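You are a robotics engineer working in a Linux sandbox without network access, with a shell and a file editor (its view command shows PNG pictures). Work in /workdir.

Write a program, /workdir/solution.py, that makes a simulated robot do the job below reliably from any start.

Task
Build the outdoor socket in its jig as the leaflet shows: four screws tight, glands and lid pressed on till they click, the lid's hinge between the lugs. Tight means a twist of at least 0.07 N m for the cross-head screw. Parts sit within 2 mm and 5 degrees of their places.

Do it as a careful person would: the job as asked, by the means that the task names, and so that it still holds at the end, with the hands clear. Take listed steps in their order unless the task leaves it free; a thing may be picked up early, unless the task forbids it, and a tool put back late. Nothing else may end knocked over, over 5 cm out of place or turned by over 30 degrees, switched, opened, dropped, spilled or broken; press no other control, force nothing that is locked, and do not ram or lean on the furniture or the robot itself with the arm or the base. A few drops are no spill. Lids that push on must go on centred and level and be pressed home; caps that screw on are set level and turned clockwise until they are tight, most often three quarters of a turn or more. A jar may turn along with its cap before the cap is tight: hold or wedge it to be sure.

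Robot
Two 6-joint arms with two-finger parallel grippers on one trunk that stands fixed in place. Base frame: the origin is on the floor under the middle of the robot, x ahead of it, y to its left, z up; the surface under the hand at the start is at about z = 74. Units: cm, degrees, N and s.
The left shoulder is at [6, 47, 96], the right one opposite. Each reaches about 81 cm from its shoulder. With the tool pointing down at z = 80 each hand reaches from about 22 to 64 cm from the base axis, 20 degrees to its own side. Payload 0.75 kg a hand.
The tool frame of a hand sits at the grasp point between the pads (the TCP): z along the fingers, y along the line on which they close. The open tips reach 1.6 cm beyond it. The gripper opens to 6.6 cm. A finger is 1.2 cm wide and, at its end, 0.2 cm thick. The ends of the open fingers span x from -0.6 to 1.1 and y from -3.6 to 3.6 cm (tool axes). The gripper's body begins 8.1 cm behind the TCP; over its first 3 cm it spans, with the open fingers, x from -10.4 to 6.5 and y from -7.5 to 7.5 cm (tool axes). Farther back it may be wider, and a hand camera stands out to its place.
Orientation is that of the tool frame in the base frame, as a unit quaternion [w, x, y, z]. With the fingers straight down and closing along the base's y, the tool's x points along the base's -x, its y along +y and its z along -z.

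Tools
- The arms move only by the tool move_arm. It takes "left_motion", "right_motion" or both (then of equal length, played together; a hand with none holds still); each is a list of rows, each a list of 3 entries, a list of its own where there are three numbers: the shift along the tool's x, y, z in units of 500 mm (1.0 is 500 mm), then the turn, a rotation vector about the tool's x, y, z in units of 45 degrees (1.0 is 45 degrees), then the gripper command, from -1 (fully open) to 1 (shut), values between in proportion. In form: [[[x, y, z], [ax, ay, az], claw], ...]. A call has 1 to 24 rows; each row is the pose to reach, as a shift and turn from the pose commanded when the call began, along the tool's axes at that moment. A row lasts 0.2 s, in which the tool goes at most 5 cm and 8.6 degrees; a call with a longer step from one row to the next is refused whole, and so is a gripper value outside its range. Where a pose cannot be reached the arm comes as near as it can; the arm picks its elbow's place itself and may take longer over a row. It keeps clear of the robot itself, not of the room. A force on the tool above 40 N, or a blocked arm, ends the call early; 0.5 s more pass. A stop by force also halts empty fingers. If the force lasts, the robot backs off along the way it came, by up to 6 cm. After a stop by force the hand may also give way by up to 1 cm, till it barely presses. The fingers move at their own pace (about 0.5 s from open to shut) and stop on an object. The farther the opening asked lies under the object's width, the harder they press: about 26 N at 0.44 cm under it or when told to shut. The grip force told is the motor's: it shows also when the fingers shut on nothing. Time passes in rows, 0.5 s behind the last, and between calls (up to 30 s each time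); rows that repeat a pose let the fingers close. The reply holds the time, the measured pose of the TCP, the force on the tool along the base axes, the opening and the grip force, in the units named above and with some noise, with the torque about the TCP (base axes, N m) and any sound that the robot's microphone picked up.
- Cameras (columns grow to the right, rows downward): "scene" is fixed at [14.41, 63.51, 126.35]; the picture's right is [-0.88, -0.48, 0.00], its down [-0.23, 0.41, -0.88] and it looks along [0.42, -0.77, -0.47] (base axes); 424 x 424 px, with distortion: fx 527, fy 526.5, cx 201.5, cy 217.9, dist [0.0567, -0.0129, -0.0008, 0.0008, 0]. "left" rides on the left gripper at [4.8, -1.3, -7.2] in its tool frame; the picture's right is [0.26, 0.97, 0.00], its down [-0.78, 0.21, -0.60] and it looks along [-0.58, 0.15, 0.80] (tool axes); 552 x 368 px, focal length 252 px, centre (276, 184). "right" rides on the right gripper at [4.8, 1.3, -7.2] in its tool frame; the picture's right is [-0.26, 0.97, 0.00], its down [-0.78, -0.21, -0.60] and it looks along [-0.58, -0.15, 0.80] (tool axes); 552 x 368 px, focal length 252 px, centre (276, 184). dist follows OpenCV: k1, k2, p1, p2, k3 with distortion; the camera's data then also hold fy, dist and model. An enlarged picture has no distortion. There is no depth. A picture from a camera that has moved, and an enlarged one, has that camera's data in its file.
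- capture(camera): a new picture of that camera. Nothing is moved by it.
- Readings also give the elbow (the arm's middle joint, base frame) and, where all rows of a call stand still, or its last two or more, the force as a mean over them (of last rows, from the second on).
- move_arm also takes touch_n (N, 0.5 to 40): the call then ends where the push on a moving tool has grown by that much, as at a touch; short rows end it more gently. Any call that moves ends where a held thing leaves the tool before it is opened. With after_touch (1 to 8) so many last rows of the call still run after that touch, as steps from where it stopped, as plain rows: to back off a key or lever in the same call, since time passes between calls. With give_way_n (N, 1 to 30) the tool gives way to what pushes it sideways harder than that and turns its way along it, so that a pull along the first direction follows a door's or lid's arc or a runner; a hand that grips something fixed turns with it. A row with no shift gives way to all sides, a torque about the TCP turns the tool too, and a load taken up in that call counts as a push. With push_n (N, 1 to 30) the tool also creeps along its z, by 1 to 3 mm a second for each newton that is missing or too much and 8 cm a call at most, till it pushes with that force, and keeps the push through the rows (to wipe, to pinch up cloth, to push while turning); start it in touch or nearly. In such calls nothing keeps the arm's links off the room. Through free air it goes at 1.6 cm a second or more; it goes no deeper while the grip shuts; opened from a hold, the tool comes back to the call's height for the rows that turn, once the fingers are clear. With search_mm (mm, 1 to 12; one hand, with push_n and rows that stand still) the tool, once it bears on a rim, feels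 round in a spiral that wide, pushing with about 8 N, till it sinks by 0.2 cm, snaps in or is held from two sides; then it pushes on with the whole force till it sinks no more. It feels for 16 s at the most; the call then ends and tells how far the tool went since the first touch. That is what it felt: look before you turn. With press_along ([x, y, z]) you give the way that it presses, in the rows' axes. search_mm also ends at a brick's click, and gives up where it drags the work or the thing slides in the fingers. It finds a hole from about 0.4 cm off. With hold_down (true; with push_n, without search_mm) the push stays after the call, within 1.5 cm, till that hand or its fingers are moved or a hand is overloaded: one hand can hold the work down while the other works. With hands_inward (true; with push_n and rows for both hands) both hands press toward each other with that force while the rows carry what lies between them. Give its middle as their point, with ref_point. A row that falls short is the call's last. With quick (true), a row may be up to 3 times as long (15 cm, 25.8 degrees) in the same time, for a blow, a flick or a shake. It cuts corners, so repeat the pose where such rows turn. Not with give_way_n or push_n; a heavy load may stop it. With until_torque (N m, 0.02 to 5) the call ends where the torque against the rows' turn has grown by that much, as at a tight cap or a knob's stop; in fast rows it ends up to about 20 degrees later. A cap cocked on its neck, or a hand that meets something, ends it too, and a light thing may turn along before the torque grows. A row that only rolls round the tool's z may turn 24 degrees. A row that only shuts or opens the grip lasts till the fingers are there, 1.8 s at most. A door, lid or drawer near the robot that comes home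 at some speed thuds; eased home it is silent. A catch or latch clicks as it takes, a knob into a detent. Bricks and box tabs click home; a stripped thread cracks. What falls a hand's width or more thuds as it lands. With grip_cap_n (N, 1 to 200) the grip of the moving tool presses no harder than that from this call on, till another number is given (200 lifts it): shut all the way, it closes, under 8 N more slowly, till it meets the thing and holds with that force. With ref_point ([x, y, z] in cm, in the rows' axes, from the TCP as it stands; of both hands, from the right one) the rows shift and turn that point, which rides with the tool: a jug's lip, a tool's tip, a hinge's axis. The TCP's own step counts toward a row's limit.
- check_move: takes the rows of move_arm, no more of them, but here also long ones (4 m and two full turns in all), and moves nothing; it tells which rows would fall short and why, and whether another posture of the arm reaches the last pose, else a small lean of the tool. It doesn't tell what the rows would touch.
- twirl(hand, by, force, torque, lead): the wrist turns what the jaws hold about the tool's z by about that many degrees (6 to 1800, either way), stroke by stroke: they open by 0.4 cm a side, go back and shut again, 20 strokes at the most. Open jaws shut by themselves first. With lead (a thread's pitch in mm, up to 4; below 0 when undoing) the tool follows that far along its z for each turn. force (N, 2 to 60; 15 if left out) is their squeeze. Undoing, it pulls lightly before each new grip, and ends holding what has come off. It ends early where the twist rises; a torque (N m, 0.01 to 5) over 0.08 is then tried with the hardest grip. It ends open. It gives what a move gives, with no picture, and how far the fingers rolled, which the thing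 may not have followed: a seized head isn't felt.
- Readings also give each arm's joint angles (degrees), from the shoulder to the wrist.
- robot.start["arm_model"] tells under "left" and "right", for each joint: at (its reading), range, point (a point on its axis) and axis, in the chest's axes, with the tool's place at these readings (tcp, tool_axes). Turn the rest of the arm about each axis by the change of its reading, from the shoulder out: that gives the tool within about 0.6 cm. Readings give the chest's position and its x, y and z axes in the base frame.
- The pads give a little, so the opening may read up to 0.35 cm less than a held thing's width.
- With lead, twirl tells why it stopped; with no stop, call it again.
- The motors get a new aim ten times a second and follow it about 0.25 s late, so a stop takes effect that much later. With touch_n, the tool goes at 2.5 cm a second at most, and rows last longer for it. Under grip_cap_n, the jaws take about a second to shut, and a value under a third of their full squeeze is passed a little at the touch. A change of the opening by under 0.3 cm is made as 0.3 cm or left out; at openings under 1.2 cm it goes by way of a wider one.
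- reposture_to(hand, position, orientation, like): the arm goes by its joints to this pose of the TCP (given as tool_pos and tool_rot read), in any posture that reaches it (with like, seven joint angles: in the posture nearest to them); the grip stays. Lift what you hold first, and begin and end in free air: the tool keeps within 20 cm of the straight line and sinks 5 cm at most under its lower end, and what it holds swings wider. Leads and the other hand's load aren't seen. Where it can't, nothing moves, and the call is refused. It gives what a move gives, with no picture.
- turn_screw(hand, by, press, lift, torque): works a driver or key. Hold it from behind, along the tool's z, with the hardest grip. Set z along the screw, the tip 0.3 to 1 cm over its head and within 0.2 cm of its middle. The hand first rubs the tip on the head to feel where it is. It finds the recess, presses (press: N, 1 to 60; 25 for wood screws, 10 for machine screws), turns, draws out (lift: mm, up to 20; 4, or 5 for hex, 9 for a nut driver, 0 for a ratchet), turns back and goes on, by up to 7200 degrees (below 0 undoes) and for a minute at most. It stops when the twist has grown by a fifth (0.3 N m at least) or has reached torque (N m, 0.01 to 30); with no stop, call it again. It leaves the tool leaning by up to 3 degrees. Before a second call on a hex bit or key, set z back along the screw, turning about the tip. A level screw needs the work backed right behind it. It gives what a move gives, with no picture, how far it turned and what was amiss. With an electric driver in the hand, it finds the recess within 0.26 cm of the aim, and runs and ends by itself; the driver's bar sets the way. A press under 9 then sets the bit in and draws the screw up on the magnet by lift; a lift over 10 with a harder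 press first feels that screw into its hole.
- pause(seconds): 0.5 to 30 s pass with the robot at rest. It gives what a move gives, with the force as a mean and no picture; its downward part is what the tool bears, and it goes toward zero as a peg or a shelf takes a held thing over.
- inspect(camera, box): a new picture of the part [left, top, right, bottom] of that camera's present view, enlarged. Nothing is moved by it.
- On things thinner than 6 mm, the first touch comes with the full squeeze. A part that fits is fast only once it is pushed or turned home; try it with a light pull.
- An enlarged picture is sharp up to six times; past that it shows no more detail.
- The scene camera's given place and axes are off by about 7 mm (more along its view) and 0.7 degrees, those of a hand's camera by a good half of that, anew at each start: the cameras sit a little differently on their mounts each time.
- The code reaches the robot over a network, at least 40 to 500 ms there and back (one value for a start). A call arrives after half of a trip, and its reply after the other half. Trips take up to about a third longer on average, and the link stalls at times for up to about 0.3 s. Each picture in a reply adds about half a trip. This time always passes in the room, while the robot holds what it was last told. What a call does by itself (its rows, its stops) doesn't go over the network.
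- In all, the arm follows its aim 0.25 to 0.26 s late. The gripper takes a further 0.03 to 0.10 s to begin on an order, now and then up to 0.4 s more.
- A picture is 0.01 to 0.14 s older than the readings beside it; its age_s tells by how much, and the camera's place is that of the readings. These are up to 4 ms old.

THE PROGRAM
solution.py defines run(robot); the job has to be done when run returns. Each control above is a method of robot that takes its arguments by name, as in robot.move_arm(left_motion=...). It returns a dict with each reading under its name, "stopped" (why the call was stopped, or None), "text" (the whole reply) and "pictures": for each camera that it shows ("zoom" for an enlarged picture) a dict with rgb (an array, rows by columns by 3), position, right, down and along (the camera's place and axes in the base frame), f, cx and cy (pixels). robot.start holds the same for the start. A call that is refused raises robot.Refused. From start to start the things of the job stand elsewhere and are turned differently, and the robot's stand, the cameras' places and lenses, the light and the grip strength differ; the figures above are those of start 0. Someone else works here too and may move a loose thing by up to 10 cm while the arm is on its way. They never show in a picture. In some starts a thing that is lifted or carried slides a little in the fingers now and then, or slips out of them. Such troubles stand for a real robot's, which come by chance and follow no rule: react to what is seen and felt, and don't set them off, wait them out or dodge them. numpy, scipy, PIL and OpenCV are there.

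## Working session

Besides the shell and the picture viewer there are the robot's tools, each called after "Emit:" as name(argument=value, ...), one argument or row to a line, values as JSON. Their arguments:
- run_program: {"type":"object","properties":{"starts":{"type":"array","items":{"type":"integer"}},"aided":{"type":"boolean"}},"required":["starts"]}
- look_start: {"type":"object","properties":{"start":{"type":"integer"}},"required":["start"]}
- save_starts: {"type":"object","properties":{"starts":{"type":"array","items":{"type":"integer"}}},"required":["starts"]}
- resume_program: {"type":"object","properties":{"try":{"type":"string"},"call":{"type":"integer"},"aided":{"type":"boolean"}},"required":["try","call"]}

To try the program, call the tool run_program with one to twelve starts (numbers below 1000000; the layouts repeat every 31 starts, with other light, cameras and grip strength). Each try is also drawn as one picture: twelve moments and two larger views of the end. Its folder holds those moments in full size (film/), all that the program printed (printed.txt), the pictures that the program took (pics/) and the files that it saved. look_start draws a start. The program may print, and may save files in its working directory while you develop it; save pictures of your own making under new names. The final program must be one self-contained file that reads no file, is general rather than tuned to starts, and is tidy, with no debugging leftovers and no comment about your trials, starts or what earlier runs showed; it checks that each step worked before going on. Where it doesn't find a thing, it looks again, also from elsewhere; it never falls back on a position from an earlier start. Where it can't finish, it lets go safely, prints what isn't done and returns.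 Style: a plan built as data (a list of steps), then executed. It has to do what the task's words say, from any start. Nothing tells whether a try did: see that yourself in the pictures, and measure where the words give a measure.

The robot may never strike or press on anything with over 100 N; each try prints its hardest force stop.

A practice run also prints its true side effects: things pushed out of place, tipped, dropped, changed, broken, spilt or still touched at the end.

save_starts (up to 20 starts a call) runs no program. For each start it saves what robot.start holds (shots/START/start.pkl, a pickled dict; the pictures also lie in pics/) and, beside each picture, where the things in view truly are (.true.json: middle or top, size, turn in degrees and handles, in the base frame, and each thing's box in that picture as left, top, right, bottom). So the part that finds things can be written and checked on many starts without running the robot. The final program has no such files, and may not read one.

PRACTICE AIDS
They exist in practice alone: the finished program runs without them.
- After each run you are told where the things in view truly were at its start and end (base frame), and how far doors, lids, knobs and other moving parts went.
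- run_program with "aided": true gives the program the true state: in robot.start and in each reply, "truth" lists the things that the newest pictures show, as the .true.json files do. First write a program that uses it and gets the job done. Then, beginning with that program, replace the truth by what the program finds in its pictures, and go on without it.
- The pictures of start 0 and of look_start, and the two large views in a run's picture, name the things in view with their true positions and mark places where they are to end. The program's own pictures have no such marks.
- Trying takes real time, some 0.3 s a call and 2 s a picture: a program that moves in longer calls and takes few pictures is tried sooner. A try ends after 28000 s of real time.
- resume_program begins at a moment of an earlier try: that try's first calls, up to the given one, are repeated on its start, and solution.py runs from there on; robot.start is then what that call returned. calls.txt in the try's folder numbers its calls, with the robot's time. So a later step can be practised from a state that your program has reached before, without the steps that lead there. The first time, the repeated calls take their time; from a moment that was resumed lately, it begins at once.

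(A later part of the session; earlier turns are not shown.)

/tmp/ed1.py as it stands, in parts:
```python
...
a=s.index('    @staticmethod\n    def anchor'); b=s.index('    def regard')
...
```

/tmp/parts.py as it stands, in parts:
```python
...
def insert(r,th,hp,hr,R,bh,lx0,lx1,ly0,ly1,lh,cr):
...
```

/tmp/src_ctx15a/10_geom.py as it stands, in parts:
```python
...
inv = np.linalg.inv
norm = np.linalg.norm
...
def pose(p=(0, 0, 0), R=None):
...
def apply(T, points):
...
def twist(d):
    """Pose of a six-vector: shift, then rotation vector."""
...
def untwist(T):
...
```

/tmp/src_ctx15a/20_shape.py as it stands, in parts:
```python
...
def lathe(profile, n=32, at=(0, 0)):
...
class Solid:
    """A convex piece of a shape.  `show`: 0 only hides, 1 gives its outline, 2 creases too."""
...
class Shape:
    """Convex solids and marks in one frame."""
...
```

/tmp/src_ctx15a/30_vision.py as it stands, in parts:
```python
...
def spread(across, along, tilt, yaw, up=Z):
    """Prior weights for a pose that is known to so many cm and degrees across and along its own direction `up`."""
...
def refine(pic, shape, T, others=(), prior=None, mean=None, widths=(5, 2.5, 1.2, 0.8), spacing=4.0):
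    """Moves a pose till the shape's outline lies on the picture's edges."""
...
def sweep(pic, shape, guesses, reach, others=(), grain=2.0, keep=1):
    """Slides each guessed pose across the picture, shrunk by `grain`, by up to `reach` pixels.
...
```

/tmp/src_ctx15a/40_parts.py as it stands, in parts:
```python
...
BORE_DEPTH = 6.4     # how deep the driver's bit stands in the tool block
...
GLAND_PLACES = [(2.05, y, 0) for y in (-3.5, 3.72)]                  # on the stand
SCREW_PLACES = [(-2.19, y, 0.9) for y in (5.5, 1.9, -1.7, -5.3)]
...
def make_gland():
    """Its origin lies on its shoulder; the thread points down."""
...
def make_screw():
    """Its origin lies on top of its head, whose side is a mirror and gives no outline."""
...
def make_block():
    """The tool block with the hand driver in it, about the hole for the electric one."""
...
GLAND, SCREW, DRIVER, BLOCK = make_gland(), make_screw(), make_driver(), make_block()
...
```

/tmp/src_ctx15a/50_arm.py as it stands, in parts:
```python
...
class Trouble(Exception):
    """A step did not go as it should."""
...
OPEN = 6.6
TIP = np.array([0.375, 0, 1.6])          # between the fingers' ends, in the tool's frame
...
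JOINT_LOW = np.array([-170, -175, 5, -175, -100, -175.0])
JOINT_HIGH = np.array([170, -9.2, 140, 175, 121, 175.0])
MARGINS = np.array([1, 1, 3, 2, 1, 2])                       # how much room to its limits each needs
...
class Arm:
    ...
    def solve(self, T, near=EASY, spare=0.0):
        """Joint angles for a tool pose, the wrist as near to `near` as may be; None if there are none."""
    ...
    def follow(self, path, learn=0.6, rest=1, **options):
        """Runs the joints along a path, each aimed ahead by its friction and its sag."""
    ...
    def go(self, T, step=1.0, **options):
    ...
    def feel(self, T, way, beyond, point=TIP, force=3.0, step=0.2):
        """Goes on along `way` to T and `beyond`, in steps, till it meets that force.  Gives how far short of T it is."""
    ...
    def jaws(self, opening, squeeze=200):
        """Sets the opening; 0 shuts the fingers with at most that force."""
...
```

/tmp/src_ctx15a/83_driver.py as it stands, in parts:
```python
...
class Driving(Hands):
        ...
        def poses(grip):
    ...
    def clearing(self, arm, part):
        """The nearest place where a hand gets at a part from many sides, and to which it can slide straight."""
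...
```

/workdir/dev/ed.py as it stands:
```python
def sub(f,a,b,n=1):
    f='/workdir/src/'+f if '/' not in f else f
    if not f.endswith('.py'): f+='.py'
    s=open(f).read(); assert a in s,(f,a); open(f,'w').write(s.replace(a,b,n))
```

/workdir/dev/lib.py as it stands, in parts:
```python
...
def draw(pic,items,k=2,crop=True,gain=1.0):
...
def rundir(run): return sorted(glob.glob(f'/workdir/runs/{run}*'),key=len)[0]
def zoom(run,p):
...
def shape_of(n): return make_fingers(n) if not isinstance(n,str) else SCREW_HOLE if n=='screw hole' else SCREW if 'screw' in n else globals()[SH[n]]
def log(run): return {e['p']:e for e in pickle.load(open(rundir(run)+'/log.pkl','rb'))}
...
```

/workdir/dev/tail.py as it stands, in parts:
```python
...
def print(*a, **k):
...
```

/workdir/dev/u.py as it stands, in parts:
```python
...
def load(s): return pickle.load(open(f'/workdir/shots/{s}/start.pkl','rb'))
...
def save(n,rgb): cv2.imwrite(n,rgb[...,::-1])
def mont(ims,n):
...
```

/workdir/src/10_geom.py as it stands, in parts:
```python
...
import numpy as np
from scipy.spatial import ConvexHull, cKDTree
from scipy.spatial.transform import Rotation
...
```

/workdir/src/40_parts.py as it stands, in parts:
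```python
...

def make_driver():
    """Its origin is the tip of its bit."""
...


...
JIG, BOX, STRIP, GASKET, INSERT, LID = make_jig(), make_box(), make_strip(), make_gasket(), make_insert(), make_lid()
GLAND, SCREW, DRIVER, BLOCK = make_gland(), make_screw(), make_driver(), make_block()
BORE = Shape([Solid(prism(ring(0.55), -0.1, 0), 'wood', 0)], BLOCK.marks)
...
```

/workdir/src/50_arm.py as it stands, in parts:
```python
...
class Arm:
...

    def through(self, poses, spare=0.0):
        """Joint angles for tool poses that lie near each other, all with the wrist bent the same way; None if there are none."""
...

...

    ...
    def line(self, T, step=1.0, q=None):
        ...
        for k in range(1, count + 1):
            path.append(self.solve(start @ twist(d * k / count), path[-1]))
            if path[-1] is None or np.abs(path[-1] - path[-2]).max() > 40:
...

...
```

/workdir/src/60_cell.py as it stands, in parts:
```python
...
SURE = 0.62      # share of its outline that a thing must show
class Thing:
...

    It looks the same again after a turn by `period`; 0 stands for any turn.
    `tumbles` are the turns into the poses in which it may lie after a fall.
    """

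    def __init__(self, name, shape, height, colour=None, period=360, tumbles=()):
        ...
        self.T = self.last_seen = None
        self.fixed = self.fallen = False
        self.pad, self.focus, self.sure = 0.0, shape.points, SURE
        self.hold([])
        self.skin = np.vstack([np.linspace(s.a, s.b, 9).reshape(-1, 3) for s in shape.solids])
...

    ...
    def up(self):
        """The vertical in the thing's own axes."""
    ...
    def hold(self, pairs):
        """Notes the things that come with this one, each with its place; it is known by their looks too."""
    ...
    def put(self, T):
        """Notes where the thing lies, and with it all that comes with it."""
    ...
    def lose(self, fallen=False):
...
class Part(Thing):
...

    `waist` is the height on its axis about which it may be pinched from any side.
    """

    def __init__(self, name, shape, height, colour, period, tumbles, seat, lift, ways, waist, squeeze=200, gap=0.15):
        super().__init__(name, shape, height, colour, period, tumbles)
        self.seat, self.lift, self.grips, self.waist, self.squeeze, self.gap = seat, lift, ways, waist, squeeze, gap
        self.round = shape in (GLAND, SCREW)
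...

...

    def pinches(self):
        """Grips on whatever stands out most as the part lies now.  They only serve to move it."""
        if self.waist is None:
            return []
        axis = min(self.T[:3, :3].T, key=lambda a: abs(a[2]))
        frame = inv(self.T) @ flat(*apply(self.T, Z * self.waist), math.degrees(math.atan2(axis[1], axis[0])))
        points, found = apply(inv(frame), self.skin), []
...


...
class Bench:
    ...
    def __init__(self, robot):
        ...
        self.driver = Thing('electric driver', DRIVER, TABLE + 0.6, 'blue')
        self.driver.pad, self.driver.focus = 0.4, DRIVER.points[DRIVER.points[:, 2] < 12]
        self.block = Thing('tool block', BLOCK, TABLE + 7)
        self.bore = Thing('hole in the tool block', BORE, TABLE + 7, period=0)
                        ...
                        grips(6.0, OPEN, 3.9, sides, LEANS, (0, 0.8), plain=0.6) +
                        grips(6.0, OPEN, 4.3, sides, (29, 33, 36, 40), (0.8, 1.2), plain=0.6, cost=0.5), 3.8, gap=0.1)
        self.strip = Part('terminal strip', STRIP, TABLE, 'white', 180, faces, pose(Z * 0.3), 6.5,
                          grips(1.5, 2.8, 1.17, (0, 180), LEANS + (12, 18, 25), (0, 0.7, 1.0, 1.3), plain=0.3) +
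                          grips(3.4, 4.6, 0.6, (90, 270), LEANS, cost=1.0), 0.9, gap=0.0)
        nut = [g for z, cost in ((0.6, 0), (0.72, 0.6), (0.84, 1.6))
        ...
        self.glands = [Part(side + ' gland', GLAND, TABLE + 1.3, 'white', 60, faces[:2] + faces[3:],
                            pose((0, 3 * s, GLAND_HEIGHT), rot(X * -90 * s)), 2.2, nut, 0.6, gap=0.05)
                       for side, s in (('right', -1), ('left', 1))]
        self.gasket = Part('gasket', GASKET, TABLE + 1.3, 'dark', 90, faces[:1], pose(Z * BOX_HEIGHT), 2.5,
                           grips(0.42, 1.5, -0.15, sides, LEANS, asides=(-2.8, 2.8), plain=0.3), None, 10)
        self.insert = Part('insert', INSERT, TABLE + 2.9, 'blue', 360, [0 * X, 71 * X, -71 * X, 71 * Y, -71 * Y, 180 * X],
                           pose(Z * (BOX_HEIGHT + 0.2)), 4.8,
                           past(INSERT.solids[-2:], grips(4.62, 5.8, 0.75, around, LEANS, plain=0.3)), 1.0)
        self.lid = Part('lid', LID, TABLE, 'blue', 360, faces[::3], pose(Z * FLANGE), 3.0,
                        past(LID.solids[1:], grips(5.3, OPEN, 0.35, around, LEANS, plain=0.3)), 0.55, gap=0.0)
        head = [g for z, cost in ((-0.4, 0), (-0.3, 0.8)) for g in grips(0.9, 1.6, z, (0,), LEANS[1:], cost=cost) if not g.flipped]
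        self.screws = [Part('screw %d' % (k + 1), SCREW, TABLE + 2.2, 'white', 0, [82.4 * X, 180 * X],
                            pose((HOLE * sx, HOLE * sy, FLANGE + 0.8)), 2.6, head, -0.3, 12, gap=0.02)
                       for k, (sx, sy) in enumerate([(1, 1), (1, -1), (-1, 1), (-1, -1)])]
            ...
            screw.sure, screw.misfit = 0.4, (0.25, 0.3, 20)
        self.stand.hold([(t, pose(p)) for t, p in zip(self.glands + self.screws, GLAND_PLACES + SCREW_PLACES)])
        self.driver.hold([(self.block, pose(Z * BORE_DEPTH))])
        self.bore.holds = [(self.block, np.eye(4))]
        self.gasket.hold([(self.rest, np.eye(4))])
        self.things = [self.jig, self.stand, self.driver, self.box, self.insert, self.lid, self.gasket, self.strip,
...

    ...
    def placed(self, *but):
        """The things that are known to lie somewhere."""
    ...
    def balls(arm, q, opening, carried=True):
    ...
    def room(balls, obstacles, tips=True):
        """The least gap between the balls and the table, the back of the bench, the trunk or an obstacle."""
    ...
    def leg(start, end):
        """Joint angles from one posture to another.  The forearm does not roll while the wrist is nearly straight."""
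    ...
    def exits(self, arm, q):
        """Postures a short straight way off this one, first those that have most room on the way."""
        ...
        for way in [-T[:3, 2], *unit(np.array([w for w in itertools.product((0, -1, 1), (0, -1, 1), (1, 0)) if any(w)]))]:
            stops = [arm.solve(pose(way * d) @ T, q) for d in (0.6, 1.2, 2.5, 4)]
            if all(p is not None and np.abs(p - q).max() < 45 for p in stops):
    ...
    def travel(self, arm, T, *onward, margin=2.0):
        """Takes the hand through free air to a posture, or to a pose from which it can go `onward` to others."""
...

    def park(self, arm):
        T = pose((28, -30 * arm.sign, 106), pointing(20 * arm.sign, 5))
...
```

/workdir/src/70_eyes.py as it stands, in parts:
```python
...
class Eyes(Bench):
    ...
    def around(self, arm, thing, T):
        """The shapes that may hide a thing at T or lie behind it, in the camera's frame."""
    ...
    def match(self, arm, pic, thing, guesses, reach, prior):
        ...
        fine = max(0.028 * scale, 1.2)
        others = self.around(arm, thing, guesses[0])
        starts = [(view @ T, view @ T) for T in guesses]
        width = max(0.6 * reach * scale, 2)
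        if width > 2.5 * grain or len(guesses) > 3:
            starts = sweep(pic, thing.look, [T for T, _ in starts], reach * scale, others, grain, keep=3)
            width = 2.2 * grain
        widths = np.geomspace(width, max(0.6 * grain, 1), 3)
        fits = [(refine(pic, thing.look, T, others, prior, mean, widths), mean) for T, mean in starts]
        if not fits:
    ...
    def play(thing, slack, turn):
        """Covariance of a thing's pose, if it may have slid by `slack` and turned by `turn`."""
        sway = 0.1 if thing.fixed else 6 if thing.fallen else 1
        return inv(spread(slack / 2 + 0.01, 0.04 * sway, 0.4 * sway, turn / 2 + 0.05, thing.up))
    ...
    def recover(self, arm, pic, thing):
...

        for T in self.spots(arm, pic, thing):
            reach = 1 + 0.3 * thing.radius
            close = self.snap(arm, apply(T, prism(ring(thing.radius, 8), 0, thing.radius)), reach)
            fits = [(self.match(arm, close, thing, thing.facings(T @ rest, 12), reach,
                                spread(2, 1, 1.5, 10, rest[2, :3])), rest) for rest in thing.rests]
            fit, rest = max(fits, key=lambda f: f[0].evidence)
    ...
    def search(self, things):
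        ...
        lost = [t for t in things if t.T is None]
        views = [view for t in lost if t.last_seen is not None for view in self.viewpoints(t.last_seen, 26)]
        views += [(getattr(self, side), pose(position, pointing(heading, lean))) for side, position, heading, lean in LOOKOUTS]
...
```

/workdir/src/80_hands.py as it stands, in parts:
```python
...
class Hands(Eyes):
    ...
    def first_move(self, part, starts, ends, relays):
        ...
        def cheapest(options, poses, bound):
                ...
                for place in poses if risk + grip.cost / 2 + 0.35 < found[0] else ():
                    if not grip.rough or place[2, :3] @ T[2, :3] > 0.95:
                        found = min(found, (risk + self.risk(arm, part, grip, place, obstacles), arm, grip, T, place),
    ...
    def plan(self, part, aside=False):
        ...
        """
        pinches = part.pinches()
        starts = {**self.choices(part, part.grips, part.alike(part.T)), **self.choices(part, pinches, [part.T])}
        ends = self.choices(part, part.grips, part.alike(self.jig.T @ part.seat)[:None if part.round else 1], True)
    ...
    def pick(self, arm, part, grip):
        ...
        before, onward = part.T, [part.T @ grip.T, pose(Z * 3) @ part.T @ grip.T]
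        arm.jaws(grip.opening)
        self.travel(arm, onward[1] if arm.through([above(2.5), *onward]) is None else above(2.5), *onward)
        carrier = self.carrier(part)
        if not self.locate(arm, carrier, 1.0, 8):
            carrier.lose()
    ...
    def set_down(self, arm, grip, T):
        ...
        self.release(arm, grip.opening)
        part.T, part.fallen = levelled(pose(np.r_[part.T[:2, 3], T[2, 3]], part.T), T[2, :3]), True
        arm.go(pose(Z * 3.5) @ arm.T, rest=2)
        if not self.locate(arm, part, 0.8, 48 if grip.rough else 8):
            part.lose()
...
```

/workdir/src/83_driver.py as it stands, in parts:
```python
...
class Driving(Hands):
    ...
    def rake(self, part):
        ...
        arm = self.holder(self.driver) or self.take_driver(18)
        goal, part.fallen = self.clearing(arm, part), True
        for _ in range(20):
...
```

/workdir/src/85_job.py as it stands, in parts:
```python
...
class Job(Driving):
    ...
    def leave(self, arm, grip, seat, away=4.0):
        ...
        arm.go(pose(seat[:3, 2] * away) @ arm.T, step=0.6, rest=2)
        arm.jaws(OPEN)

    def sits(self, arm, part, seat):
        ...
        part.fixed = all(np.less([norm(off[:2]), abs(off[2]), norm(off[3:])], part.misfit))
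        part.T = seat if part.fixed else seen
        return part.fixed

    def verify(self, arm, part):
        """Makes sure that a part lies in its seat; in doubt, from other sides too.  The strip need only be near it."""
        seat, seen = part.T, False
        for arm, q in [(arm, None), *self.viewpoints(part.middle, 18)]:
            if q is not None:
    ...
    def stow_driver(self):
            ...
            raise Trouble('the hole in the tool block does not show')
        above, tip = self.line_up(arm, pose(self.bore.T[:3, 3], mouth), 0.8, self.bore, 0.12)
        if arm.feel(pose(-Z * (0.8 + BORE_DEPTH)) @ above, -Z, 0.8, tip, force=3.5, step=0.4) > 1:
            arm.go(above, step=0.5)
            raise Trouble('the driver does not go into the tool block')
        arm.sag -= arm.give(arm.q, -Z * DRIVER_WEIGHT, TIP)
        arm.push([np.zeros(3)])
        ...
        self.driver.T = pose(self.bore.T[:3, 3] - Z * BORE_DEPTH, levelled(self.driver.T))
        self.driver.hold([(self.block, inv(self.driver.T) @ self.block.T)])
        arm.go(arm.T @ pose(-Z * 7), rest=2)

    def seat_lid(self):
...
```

View /tmp/a.png

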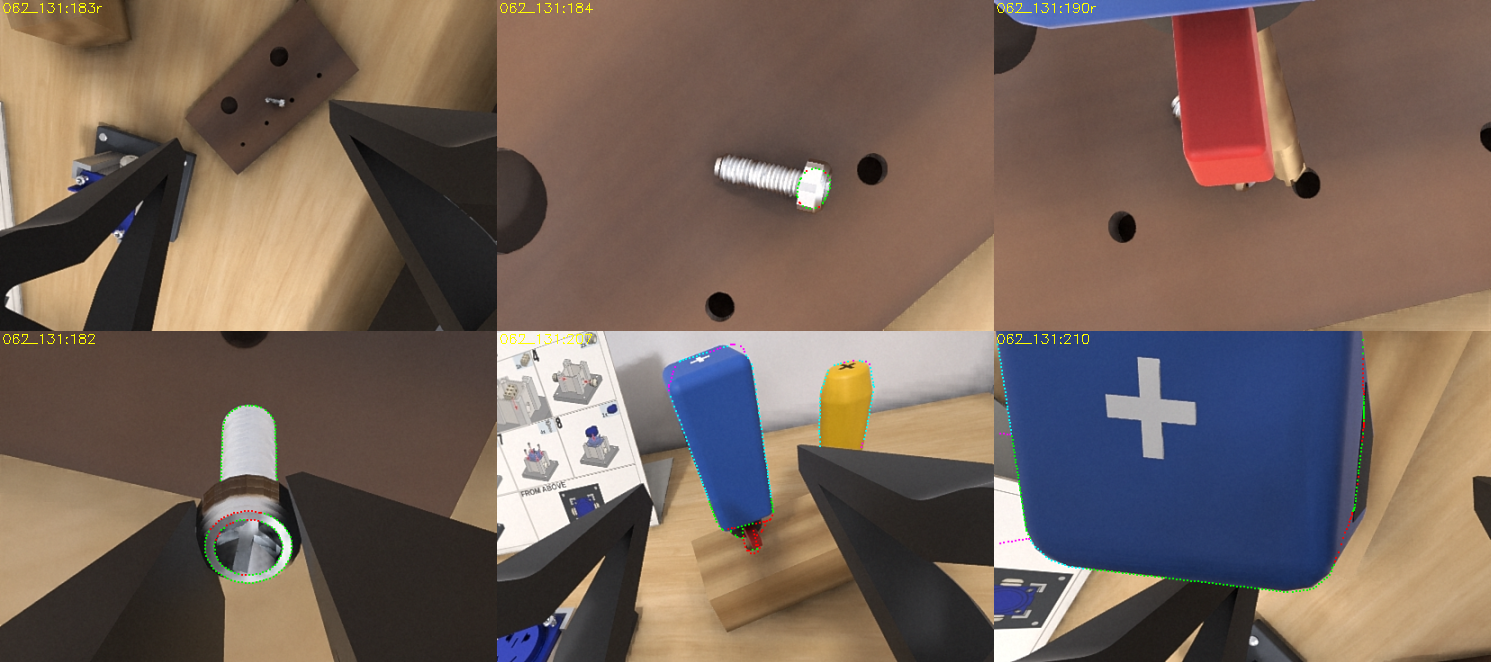

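```bash
cd /workdir; export OMP_NUM_THREADS=1 OPENBLAS_NUM_THREADS=1; for s in 17 18 133 6; do echo == $s; grep -B12 "does not go into the tool" runs/062_start$s/dev.txt | grep 'feel\|line up' | cut -c1-150; done; echo == good; awk '/^STEP 18/,/^STEP 19/' runs/062_start14/dev.txt | grep 'feel\|line up'; cat src/20_shape.py
```

```text
== 17
  line up [-0.13  0.09  0.09] [ 0.   0.1 -0.3]
  line up [ 0.03 -0.06 -0.01] [-0.  -0.1  0.1]
   feel left 6.79 short 6.77 [-0.01  0.01  6.77] [ 0.   0.5 -0. ]
   feel left 6.39 short 6.31 [-0.08  0.02  6.31] [-0.5 -0.2  0. ]
   feel left 5.99 short 5.80 [-0.12  0.01  5.8 ] [-0.8 -0.6  0.1]
   feel left 5.59 short 5.44 [-0.08  0.08  5.44] [-1.2 -0.3  0.3]
   feel left 5.19 short 5.25 [0.03 0.08 5.25] [-1.4  0.   1.8]
   feel left 4.79 short 5.27 [0.08 0.07 5.27] [-2.  -0.3  3.6]
== 18
  line up [-0.36  0.15  1.33] [0.6 0.3 0.1]
  line up [-0.01  0.03  0.  ] [0.1 0.  0.2]
   feel left 6.80 short 6.66 [ 0.02 -0.23  6.66] [ 0.4  0.  -0.4]
   feel left 6.40 short 6.17 [-0.02 -0.28  6.17] [-0.3 -0.4 -0.4]
   feel left 6.00 short 5.84 [ 0.09 -0.21  5.84] [-0.2 -0.2  0.2]
   feel left 5.60 short 5.62 [ 0.11 -0.14  5.62] [-0.3  0.2  0.3]
   feel left 5.20 short 5.38 [ 0.13 -0.11  5.38] [-1.2  0.1  1.5]
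   feel left 4.80 short 5.38 [ 0.3  -0.1   5.38] [-1.6 -0.2  3.9]
== 133
  line up [-0.6   0.19  1.66] [ 1.3  0.5 -0.1]
  line up [ 0.02  0.07 -0.01] [-0.2 -0.1  0. ]
   feel left 6.79 short 6.76 [-0.04  0.13  6.76] [-0.7  0.2  0.2]
   feel left 6.39 short 6.24 [-0.16  0.12  6.24] [ 0.6  0.  -0.4]
   feel left 5.99 short 6.00 [-0.11  0.26  6.  ] [-0.2  0.2  0.1]
   feel left 5.59 short 5.70 [-0.06  0.15  5.7 ] [-0.4 -0.5  0.6]
   feel left 5.19 short 5.49 [0.06 0.15 5.49] [-1.  -0.2  2.2]
   feel left 4.79 short 5.31 [0.23 0.09 5.31] [-2.3 -0.6  4.8]
== 6
  line up [ 0.07  0.07 -0.08] [-0.1  0.  -0.3]
   feel left 6.72 short 6.67 [ 0.03 -0.    6.67] [-0.2 -0.  -0. ]
   feel left 6.32 short 6.19 [-0.05  0.03  6.19] [ 0.4  0.6 -0.4]
   feel left 5.92 short 6.04 [0.09 0.01 6.04] [-0.1  0.   0.2]
   feel left 5.52 short 5.59 [ 0.08 -0.03  5.59] [-0.1  0.1 -0. ]
   feel left 5.12 short 5.19 [ 0.07 -0.03  5.19] [0.1 0.  0. ]
   feel left 4.72 short 4.77 [ 0.07 -0.07  4.77] [ 0.2  0.2 -0.1]
   feel left 4.32 short 4.20 [ 0.03 -0.14  4.2 ] [-0.  -0.3  0.3]
   feel left 3.92 short 3.95 [ 0.04 -0.12  3.95] [-5.1 -2.2 -0.4]
   feel left 3.52 short 3.66 [ 0.09 -0.05  3.66] [-3.6 -2.2  0. ]
   feel left 3.12 short 3.66 [ 0.16 -0.04  3.66] [-4.8 -1.4  1.9]
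   feel left 2.72 short 3.65 [ 0.31 -0.11  3.65] [-5.7 -2.1  4.3]
== good
  line up [-0.21  0.26  1.46] [ 0.7  0.7 -0.5]
  line up [0.03 0.06 0.12] [0.1 0.1 0.1]
   feel left 6.92 short 6.94 [-0.03 -0.01  6.94] [-0.3  0.2  0.1]
   feel left 6.52 short 6.52 [0.01 0.02 6.52] [ 0.  -0.1  0.1]
   feel left 6.12 short 6.12 [0.01 0.01 6.12] [-0.3  0.1 -0. ]
   feel left 5.72 short 5.75 [ 0.01 -0.07  5.75] [-0.1 -0.3  0.1]
   feel left 5.32 short 5.36 [ 0.02 -0.06  5.36] [0.  0.  0.2]
   feel left 4.92 short 4.84 [-0.   -0.03  4.84] [-0.4 -0.1  0.2]
   feel left 4.52 short 4.54 [-0.   -0.07  4.54] [0.2 0.2 0.4]
   feel left 4.12 short 4.11 [-0.03 -0.04  4.11] [-0.3  0.1 -0. ]
   feel left 3.72 short 3.70 [-0.02 -0.04  3.7 ] [-0.5 -0.1  0.2]
   feel left 3.32 short 3.28 [-0.01  0.04  3.28] [-0.2  0.6  0.7]
   feel left 2.92 short 2.94 [0.02 0.01 2.94] [-0.2  0.5  0.5]
   feel left 2.52 short 2.51 [0.02 0.   2.51] [-0.3  0.2  0.8]
   feel left 2.12 short 2.09 [0.   0.01 2.09] [0.2 0.7 0.6]
   feel left 1.72 short 1.70 [-0.01  0.01  1.7 ] [ 0.3 -0.4  0.5]
   feel left 1.32 short 1.30 [ 0.   -0.01  1.3 ] [0.1 0.  0.7]
   feel left 0.92 short 0.85 [0.01 0.   0.85] [ 0.2 -0.2  0.8]
   feel left 0.52 short 0.53 [0.   0.01 0.53] [0.  0.2 1.6]
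   feel left 0.12 short 0.08 [-0.1  -0.03  0.08] [0.  0.5 1.2]
   feel left -0.28 short -0.12 [-0.07 -0.05 -0.12] [-2.8 -0.8  3.8]

# ---------------------------------------------------------------- shapes

# Where two materials meet, the one that comes first here tells the edge's look:
# weights of log red, green and blue that give a higher sum on its side.
LOOKS = {
    'blue': (-0.7, 0.0, 0.7), 'red': (0.7, -0.7, 0.0), 'yellow': (0.3, 0.3, -0.6), 'brass': (0.7, 0.0, -0.7),
    'hole': (0.0, -0.3, -0.7), 'black': (-0.6, -0.4, 0.0), 'white': (-0.5, 0.0, 1.2),
    'bright': (0.0, 0.3, 0.7), 'slate': (-0.9, -0.2, 0.2), 'steel': (-0.7, 0.0, 1.1),
    'brown': (1.0, -3.0, 1.8), 'wood': (0.0, 0.0, 0.0), 'plain': (0.0, 0.0, 0.0),
}
MATERIAL = {name: i for i, name in enumerate(LOOKS)}
LOOK = np.array(list(LOOKS.values()), np.float32)


def ring(radius, n=32, at=(0, 0), phase=0.0):
    a = np.radians(phase + np.arange(n) * 360 / n)
    return np.c_[np.cos(a), np.sin(a)] * radius + at


def rounded(hx, hy, r=0.0, at=(0, 0), n=5):
    """Outline of a rectangle with round corners, anticlockwise."""
    out = []
    for k, (sx, sy) in enumerate([(1, 1), (-1, 1), (-1, -1), (1, -1)]):
        a = np.radians(90 * k + np.linspace(0, 90, n if r else 1))
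        out.append(np.c_[sx * (hx - r) + r * np.cos(a), sy * (hy - r) + r * np.sin(a)])
    return np.vstack(out) + at


def at_height(outline, z):
    return np.c_[outline, np.full(len(outline), z)]


def prism(outline, z0, z1):
    return np.vstack([at_height(outline, z0), at_height(outline, z1)])


def lathe(profile, n=32, at=(0, 0)):
    return np.vstack([at_height(ring(r, n, at), z) for r, z in profile])


def bevelled(hx, hy, z0, z1, r, at=(0, 0)):
    """A block with all of its edges rounded."""
    out = []
    for a in np.radians([0, 30, 60, 85]):
        cut, rise = r * (1 - np.cos(a)), r * (1 - np.sin(a))
        out.append(prism(rounded(hx - cut, hy - cut, r - cut, at, 4), z0 + rise, z1 - rise))
    return np.vstack(out)


class Solid:
    """A convex piece of a shape.  `show`: 0 only hides, 1 gives its outline, 2 creases too."""

    def __init__(self, points, material, show=2):
        hull = ConvexHull(points)
        self.points = hull.points[hull.vertices]
        self.material, self.show = MATERIAL[material], show
        eq = hull.equations
        self.planes = eq[np.unique(eq.round(5), axis=0, return_index=True)[1]]
        face, k = np.nonzero(hull.neighbors > np.arange(len(eq))[:, None])
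        other = hull.neighbors[face, k]
        bend = np.sum(eq[face, :3] * eq[other, :3], 1)
        keep = bend < 0.99999
        face, k, other = face[keep], k[keep], other[keep]
        self.a = hull.points[hull.simplices[face, (k + 1) % 3]]
        self.b = hull.points[hull.simplices[face, (k + 2) % 3]]
        self.faces = eq[face], eq[other]
        self.sharp = bend[keep] < 0.6

    def moved(self, T):
        return Solid(apply(T, self.points), list(LOOKS)[self.material], self.show)

    def edges(self, eye):
        """Ends of the edges that may show, a direction across each, and its being a crease."""
        one, two = (f[:, :3] @ eye + f[:, 3] > 0 for f in self.faces)
        crease = one & two & self.sharp & (self.show > 1)
        keep = ((one != two) | crease) & (self.show > 0)
        out = np.where(crease[:, None], self.faces[0][:, :3] - self.faces[1][:, :3],
                       self.faces[0][:, :3] + self.faces[1][:, :3])
        return self.a[keep], self.b[keep], out[keep], crease[keep]


class Mark:
    """A closed outline on a face.  With a depth it is a hole that one sees through."""

    def __init__(self, outline, z, material, frame=None, depth=0.0, inside=True):
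        frame = np.eye(4) if frame is None else frame
        self.a = apply(frame, at_height(outline, z))
        self.b = np.roll(self.a, -1, 0)
        self.up = frame[:3, 2]
        self.out = unit(np.cross(self.b - self.a, self.up))
        self.material, self.depth, self.inside = MATERIAL[material], depth, inside

    def moved(self, T):
        mark, R = copy.copy(self), T[:3, :3].T
        mark.a, mark.b, mark.up, mark.out = apply(T, self.a), apply(T, self.b), self.up @ R, self.out @ R
        return mark

    def edges(self, eye):
        """Ends of the edges, the direction away from the material, and how far each is sunk."""
        sight = unit(eye - self.a)
        rise = sight @ self.up
        far_wall = (np.sum(sight * self.out, 1) < 0) * self.depth
        keep = rise > 0.3
        if self.depth:
            centre = self.a.mean(0)
            shift = (sight / np.maximum(rise, 0.1)[:, None] - self.up) * self.depth
            moved = self.a + np.where(far_wall[:, None] > 0, shift, -shift)
            keep &= norm(moved - centre, axis=1) < norm(self.a - centre, axis=1)
        out = self.out if self.inside else -self.out
        return self.a[keep], self.b[keep], out[keep], far_wall[keep]


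class Shape:
    """Convex solids and marks in one frame."""

    def __init__(self, solids, marks=()):
        self.solids, self.marks = list(solids), list(marks)
        self.points = np.vstack([s.points for s in self.solids])
        self.low, self.high = self.points.min(0), self.points.max(0)
        self.centre = (self.low + self.high) / 2
        self.planes = np.vstack([s.planes for s in self.solids]).astype(np.float32)
        self.first = np.cumsum([0] + [len(s.planes) for s in self.solids])[:-1]
        self.materials = np.array([s.material for s in self.solids])
        for s in self.solids:
            for one, two in (s.faces, s.faces[::-1]):
                s.sharp &= self.distance((s.a + s.b) / 2 + 0.03 * one[:, :3] - 0.02 * two[:, :3]) > 0

    def cast(self, eye, rays):
        """For each ray eye + t * ray: the first t at which it hits, and the material there."""
        height = self.planes[:, :3] @ eye.astype(np.float32) + self.planes[:, 3]
        rate = self.planes[:, :3] @ rays.T.astype(np.float32)
        rate[rate == 0] = 1e-9
        t = -height[:, None] / rate
        enter = np.maximum.reduceat(np.where(rate < 0, t, -np.inf), self.first)
        leave = np.minimum.reduceat(np.where(rate > 0, t, np.inf), self.first)
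        enter[(enter >= leave) | (enter < 0)] = np.inf
        return enter.min(0), self.materials[enter.argmin(0)]

    def distance(self, points):
        """How far outside the points are (a lower bound near corners; below 0 inside)."""
        height = self.planes[:, :3] @ points.T.astype(np.float32) + self.planes[:, 3:]
        return np.maximum.reduceat(height, self.first).min(0)
```

```bash
cd /workdir; export OMP_NUM_THREADS=1 OPENBLAS_NUM_THREADS=1; cat > /tmp/t.py <<'EOF'
import sys; sys.path.insert(0,'/workdir/dev')
from lib import *
run='062_start131'
LL=[e for e in pickle.load(open(rundir(run)+'/log.pkl','rb')) if e['p']==184]
e=LL[0]; pic=zoom(run,184); view=inv(e['cam'])
print(len(e['guesses']),e['guesses'][0],[n for n,T in e['others']]); 
for t in e['truth']:
    if 'screw' in t['name']: print(t)
others=[(shape_of(n),T) for n,T in e['others']]
print((e['cam']@others[-1][1]))
G=[view@T for T in e['guesses']]
scale=pic.f/apply(G[0],SCREW.centre)[2]; print(scale)
grain=float(np.clip(0.03*1.1*scale,1,6))
st=sweep(pic,SCREW,G,e['reach']*scale,others,grain,keep=3)
ims=[]
for T,m in st:
    print((e['cam']@T)[:3,3]); f=refine(pic,SCREW,T,others,e['prior'],m,np.geomspace(2.2*grain,max(0.6*grain,1),3)); print(f.score,f.count,(e['cam']@f.T)[:3,3])
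    ims+=[draw(pic,[(SCREW,T)],1,False),draw(pic,[(SCREW,f.T)],1,False)]
save('/tmp/a.png',mont(ims,2))
EOF
python3 /tmp/t.py
```

```text
30 [[  1.      0.      0.     36.   ]
 [  0.      0.132  -0.991 -19.481]
 [  0.      0.991   0.132  75.743]
 [  0.      0.      0.      1.   ]] [6.6, 'stand']
{'name': 'cross-head screw', 'centre': [52.7, -2.7, 80.8], 'size': [0.9, 0.9, 2.0], 'yaw': 98.0, 'tilt': 0, 'foot_top_z': [79.8, 81.8]}
{'name': 'cross-head screw', 'centre': [52.7, -7.3, 80.8], 'size': [0.9, 0.9, 2.0], 'yaw': 172.0, 'tilt': 0, 'foot_top_z': [79.8, 81.8]}
{'name': 'cross-head screw', 'centre': [48.2, -2.7, 80.8], 'size': [0.9, 0.9, 2.0], 'yaw': -75.0, 'tilt': 0, 'foot_top_z': [79.8, 81.8]}
{'name': 'cross-head screw', 'centre': [36.9, -19.8, 75.6], 'size': [0.9, 0.9, 2.0], 'yaw': 64.0, 'tilt': 81, 'foot_top_z': [74.9, 76.3]}
{'name': 'screw stand', 'centre': [38.0, -20.1, 74.6], 'size': [17.0, 9.0, 1.3], 'yaw': -121.0, 'tilt': 0, 'foot_top_z': [74.0, 75.3]}
{'name': 'electric cross screwdriver', 'centre': [59.7, -25.3, 89.9], 'size': [4.2, 4.2, 13.4], 'yaw': -68.0, 'tilt': 0, 'foot_top_z': [83.2, 96.6]}
{'name': 'electric cross screwdriver shaft', 'centre': [59.8, -25.2, 79.5], 'moves': 'turns', 'axis': [-0.01, 0.0, 1.0], 'pivot': [59.8, -25.2, 74.6], 'now': -0.0, 'shut_open': [0.0, 360.0]}
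{'name': 'cross screwdriver', 'centre': [63.0, -33.0, 84.1], 'size': [3.2, 2.8, 19.0], 'yaw': -68.0, 'tilt': 1, 'foot_top_z': [74.6, 93.6]}
[[  0.854   0.52   -0.001  36.642]
 [ -0.52    0.854   0.001 -18.975]
 [  0.001  -0.001   1.     75.238]
 [  0.      0.      0.      1.   ]]
62.69495846255916
[ 34.609 -18.591  75.753]
0.0 0 [ 34.694 -18.707  70.998]
[ 36.561 -18.386  75.721]
0.0 0 [ 36.441 -18.489  72.791]
[ 36.539 -18.631  75.721]
0.0 0 [ 36.443 -18.494  72.875]
```

View /tmp/a.png

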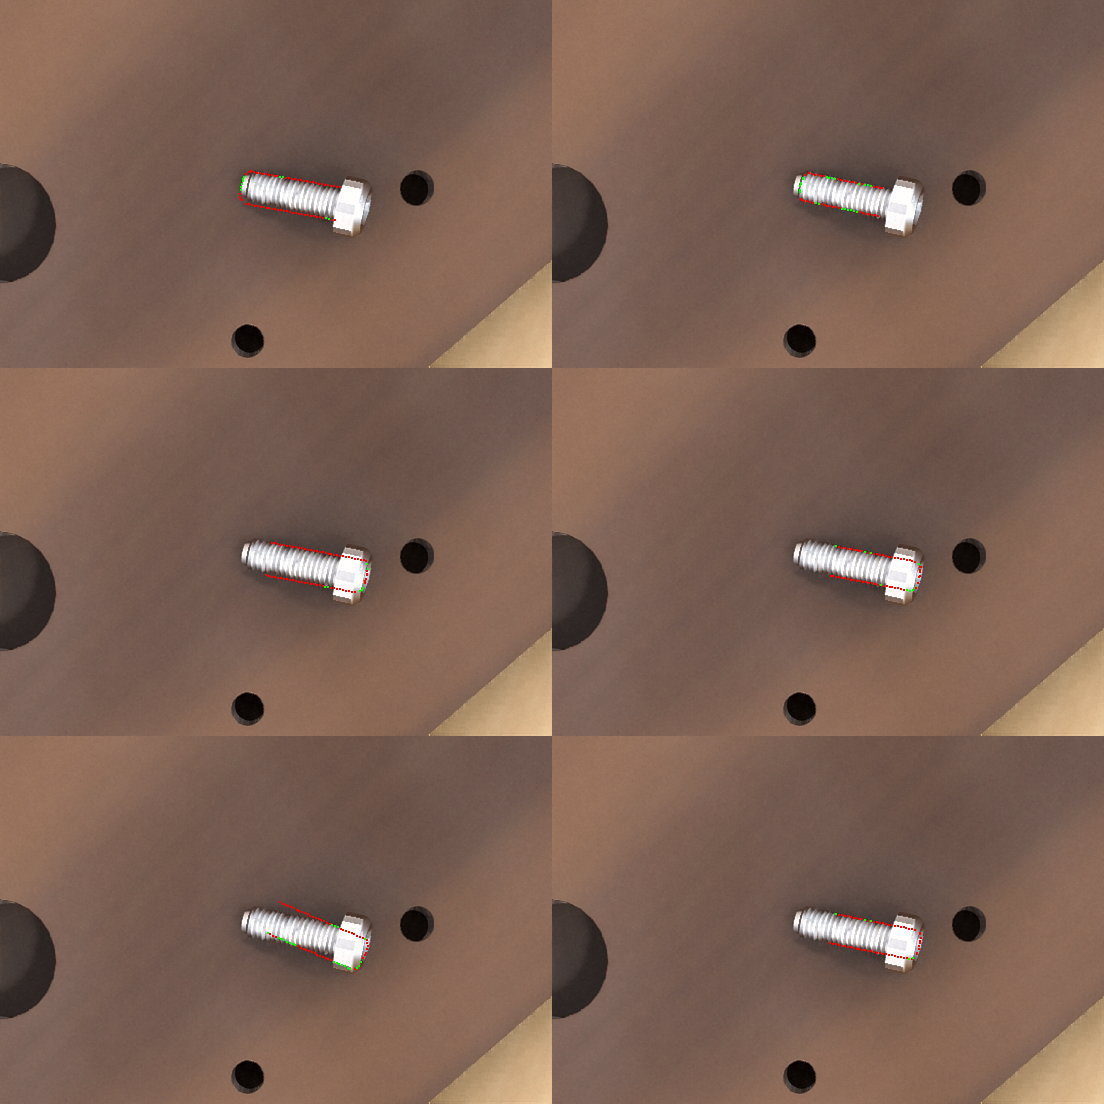

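```bash
cd /workdir; export OMP_NUM_THREADS=1 OPENBLAS_NUM_THREADS=1; cat > /tmp/e2.py <<'EOF'
import sys; sys.path.insert(0,'/workdir/dev')
from ed import sub
# (a) tolerant straight lines
sub('10_geom','from scipy.spatial import ConvexHull','from scipy.optimize import least_squares\nfrom scipy.spatial import ConvexHull')
sub('50_arm','''    def through(self, poses''','''    def nearest(self, T, q):
        """Joint angles near q for a tool pose; the hand leans a little about its fingers' ends if it must.  None if that fails."""
        def miss(p):
            return untwist(inv(T @ pose(TIP)) @ self.tool(p) @ pose(TIP)) * (1, 1, 1, 0.03, 0.03, 0.03)

        found = self.solve(T, q)
        if found is None or np.abs(found - q).max() > 40:
            low, high = JOINT_LOW + 0.2 * MARGINS, JOINT_HIGH - 0.2 * MARGINS
            found = least_squares(lambda p: np.r_[miss(p), 0.002 * (p - q)], np.clip(q, low + 0.01, high - 0.01), bounds=(low, high)).x
        return found if norm(miss(found)) < 0.3 else None

    def through(self, poses''')
sub('50_arm','''            path.append(self.solve(start @ twist(d * k / count), path[-1]))''','''            path.append(self.nearest(start @ twist(d * k / count), path[-1]))''')
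sub('60_cell','''            stops = [arm.solve(pose(way * d) @ T, q) for d in (0.6, 1.2, 2.5, 4)]''','''            stops = [(arm.solve if way[2] < 1 else arm.nearest)(pose(way * d) @ T, q) for d in (0.6, 1.2, 2.5, 4)]''')
# (c) room for the fingers
sub('60_cell','''    def park(self, arm):''','''    def open_hand(self, arm, opening):
        """Sets the opening of an empty hand, after backing off from whatever its fingers would meet."""
        for _ in range(3):
            if self.room(self.balls(arm, arm.q, opening), self.placed()) < 0.3:
                arm.follow(self.leg(arm.q, self.exits(arm, arm.q)[0]), rest=2)
        arm.jaws(opening)

    def park(self, arm):''')
sub('70_eyes','''                arm.jaws(OPEN)
            self.travel(arm, place)''','''                self.open_hand(arm, OPEN)
            self.travel(arm, place)''')
sub('80_hands','''        arm.jaws(grip.opening)
        self.travel(arm, onward[1]''','''        self.open_hand(arm, grip.opening)
        self.travel(arm, onward[1]''')
sub('83_driver','''        arm.jaws(grip.opening)
        self.travel(arm, *poses(grip))
        if not self.locate(arm, driver, 1.0, 8):
            driver.lose()''','''        self.open_hand(arm, grip.opening)
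        self.travel(arm, *poses(grip))
        if not self.locate(arm, driver, 1.0, 16):
            self.park(arm)
            driver.put(None)''')
sub('70_eyes','''if t.last_seen is not None for view''','''if t.last_seen is not None for view''')
# (d) level
sub('60_cell','''        self.fixed = self.fallen = False
''','''        self.fixed = self.fallen = self.askew = False
''')
sub('70_eyes','6 if thing.fallen else 1','6 if thing.askew else 1')
sub('70_eyes','''        for T in self.spots(arm, pic, thing):
            reach = 1 + 0.3''','''        thing.askew = True
        for T in self.spots(arm, pic, thing):
            reach = 1 + 0.3''')
sub('80_hands','''T[2, :3]), True
''','''T[2, :3]), True
        part.askew = part.tumbled
''')
sub('83_driver','''        goal, part.fallen = self.clearing(arm, part), True''','''        goal, part.fallen, part.askew = self.clearing(arm, part), True, True''')
sub('85_job','''        part.T = seat if part.fixed else seen
''','''        part.T, part.askew = seat if part.fixed else seen, not part.fixed
''')
# (f) stow
sub('85_job','''        above, tip = self.line_up(arm, pose(self.bore.T[:3, 3], mouth), 0.8, self.bore, 0.12)
        if arm.feel(pose(-Z * (0.8 + BORE_DEPTH)) @ above, -Z, 0.8, tip, force=3.5, step=0.4) > 1:
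            arm.go(above, step=0.5)
            raise Trouble('the driver does not go into the tool block')
''','''        _, tip = self.line_up(arm, pose(self.bore.T[:3, 3], mouth), 0.8, self.bore, 0.12)
        self.work_in(arm, pose(self.bore.T[:3, 3] - Z * BORE_DEPTH, mouth), tip, 0.9, step=0.4)
''')
sub('85_job','''        self.driver.hold([(self.block, inv(self.driver.T) @ self.block.T)])
''','''        self.driver.hold([(self.block, inv(self.driver.T) @ self.block.T)])
        self.driver.askew = True
''')
sub('60_cell','''        self.driver.pad, self.driver.focus = 0.4, DRIVER.points[DRIVER.points[:, 2] < 12]
''','''        self.driver.pad, self.driver.focus, self.driver.lift = 0.4, DRIVER.points[DRIVER.points[:, 2] < 12], BORE_DEPTH + 1
''')
# (g) screws
sub('40_parts','''def make_driver():''','''def make_lying_screw():
    """What shines of a screw that is seen from the side."""
    return Shape([Solid(lathe([(0.45, -0.37), (0.45, -0.12), (0.366, 0)], 24), 'bright', 1),
                  Solid(lathe([(0.17, -1.98), (0.215, -1.85), (0.215, -0.37)], 24), 'bright', 1)])


def make_driver():''')
sub('40_parts','''GLAND, SCREW, DRIVER, BLOCK = make_gland(), make_screw(), make_driver(), make_block()''','''GLAND, SCREW, LYING_SCREW, DRIVER, BLOCK = make_gland(), make_screw(), make_lying_screw(), make_driver(), make_block()''')
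sub('70_eyes','''        others = self.around(arm, thing, guesses[0])
''','''        others = self.around(arm, thing, guesses[0])
        look = LYING_SCREW if thing.shape is SCREW and abs(guesses[0][2, 2]) < 0.5 else thing.look
''')
sub('70_eyes','sweep(pic, thing.look,','sweep(pic, look,')
sub('70_eyes','refine(pic, thing.look,','refine(pic, look,',3)
sub('70_eyes','spread(2, 1, 1.5, 10, rest[2, :3])), rest) for rest in thing.rests]','spread(2, 0.25 * thing.radius, 1.5, 10, rest[2, :3])), rest) for rest in thing.rests + thing.sunk]')
sub('60_cell','''        self.pad, self.focus, self.sure = 0.0, shape.points, SURE
''','''        self.pad, self.focus, self.sure, self.sunk = 0.0, shape.points, SURE, []
''')
sub('60_cell','''    `tumbles` are the turns into the poses in which it may lie after a fall.
''','''    `tumbles` are the turns into the poses in which it may lie after a fall; `sunk` are poses in a hole of the stand.
''')
sub('60_cell','[82.4 * X, 180 * X]','[81 * X]')
sub('60_cell','''        self.stand.hold([(t, pose(p)) for t, p in zip(self.glands + self.screws, GLAND_PLACES + SCREW_PLACES)])
''','''        self.stand.hold([(t, pose(p)) for t, p in zip(self.glands + self.screws, GLAND_PLACES + SCREW_PLACES)])
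        for part, place in self.stand.holds:
            part.sunk = [pose(Z * place[2, 3])]
''')
# (h) waists
sub('60_cell','''    `waist` is the height on its axis about which it may be pinched from any side.''','''    `waists` are heights on its axis about which it may be pinched from any side.''')
sub('60_cell','lift, ways, waist, squeeze=200','lift, ways, waists, squeeze=200')
sub('60_cell','self.waist, self.squeeze, self.gap = seat, lift, ways, waist,','self.waists, self.squeeze, self.gap = seat, lift, ways, waists,')
sub('60_cell','''    def pinches(self):
        """Grips on whatever stands out most as the part lies now.  They only serve to move it."""
        if self.waist is None:
            return []
''','''    def pinches(self, waist):
        """Grips on whatever stands out most at a waist as the part lies now.  They only serve to move it."""
''')
sub('60_cell','Z * self.waist)','Z * waist)')
sub('60_cell','cost=0.5), 3.8, gap','cost=0.5), (3.8, 1.2), gap')
sub('60_cell','cost=1.0), 0.9, gap','cost=1.0), (0.9,), gap')
sub('60_cell','nut, 0.6, gap','nut, (0.6,), gap')
sub('60_cell','plain=0.3), None, 10)','plain=0.3), (), 10)')
sub('60_cell','plain=0.3)), 1.0)','plain=0.3)), (1.0, -0.7))')
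sub('60_cell','plain=0.3)), 0.55, gap','plain=0.3)), (0.55,), gap')
sub('60_cell','head, -0.3, 12','head, (-0.3,), 12')
sub('80_hands','''        pinches = part.pinches()
''','''        pinches = [grip for waist in part.waists[:1 + (part.up[2] < -0.5)] for grip in part.pinches(waist)]
''')
sub('80_hands','T[2, :3] > 0.95:','T[2, :3] > 0.85:')
sub('60_cell','''    `waists` are heights on its axis about which it may be pinched from any side.''','''    `waists` are heights on its axis about which it may be pinched from any side; the second serves when it is upside down.''')
# (b) steps that can be repeated
sub('85_job','''    def verify(self, arm, part):
        """Makes sure that a part lies in its seat; in doubt, from other sides too.  The strip need only be near it."""
        seat, seen = part.T, False
        for arm, q in [(arm, None), *self''','''    def verify(self, part):
        """Makes sure that a part lies in its seat; in doubt, from other sides too.  The strip need only be near it."""
        seat, seen = part.T, False
        for arm, q in [(self.errand[0], None), *self''')
EOF
python3 /tmp/e2.py; grep -n "verify\|build_in" src/85_job.py
```

```text
139:    def verify(self, part):
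152:    def build_in(self, part):
198:        self.verify(arm, self.box)
199:        self.build_in(self.box)
207:        self.verify(arm, self.strip)
260:        self.verify(arm, self.gasket)
261:        self.build_in(self.gasket)
269:        self.verify(arm, self.insert)
270:        self.build_in(self.insert)
289:        self.verify(arm, screw)
351:        self.verify(arm, self.lid)
```

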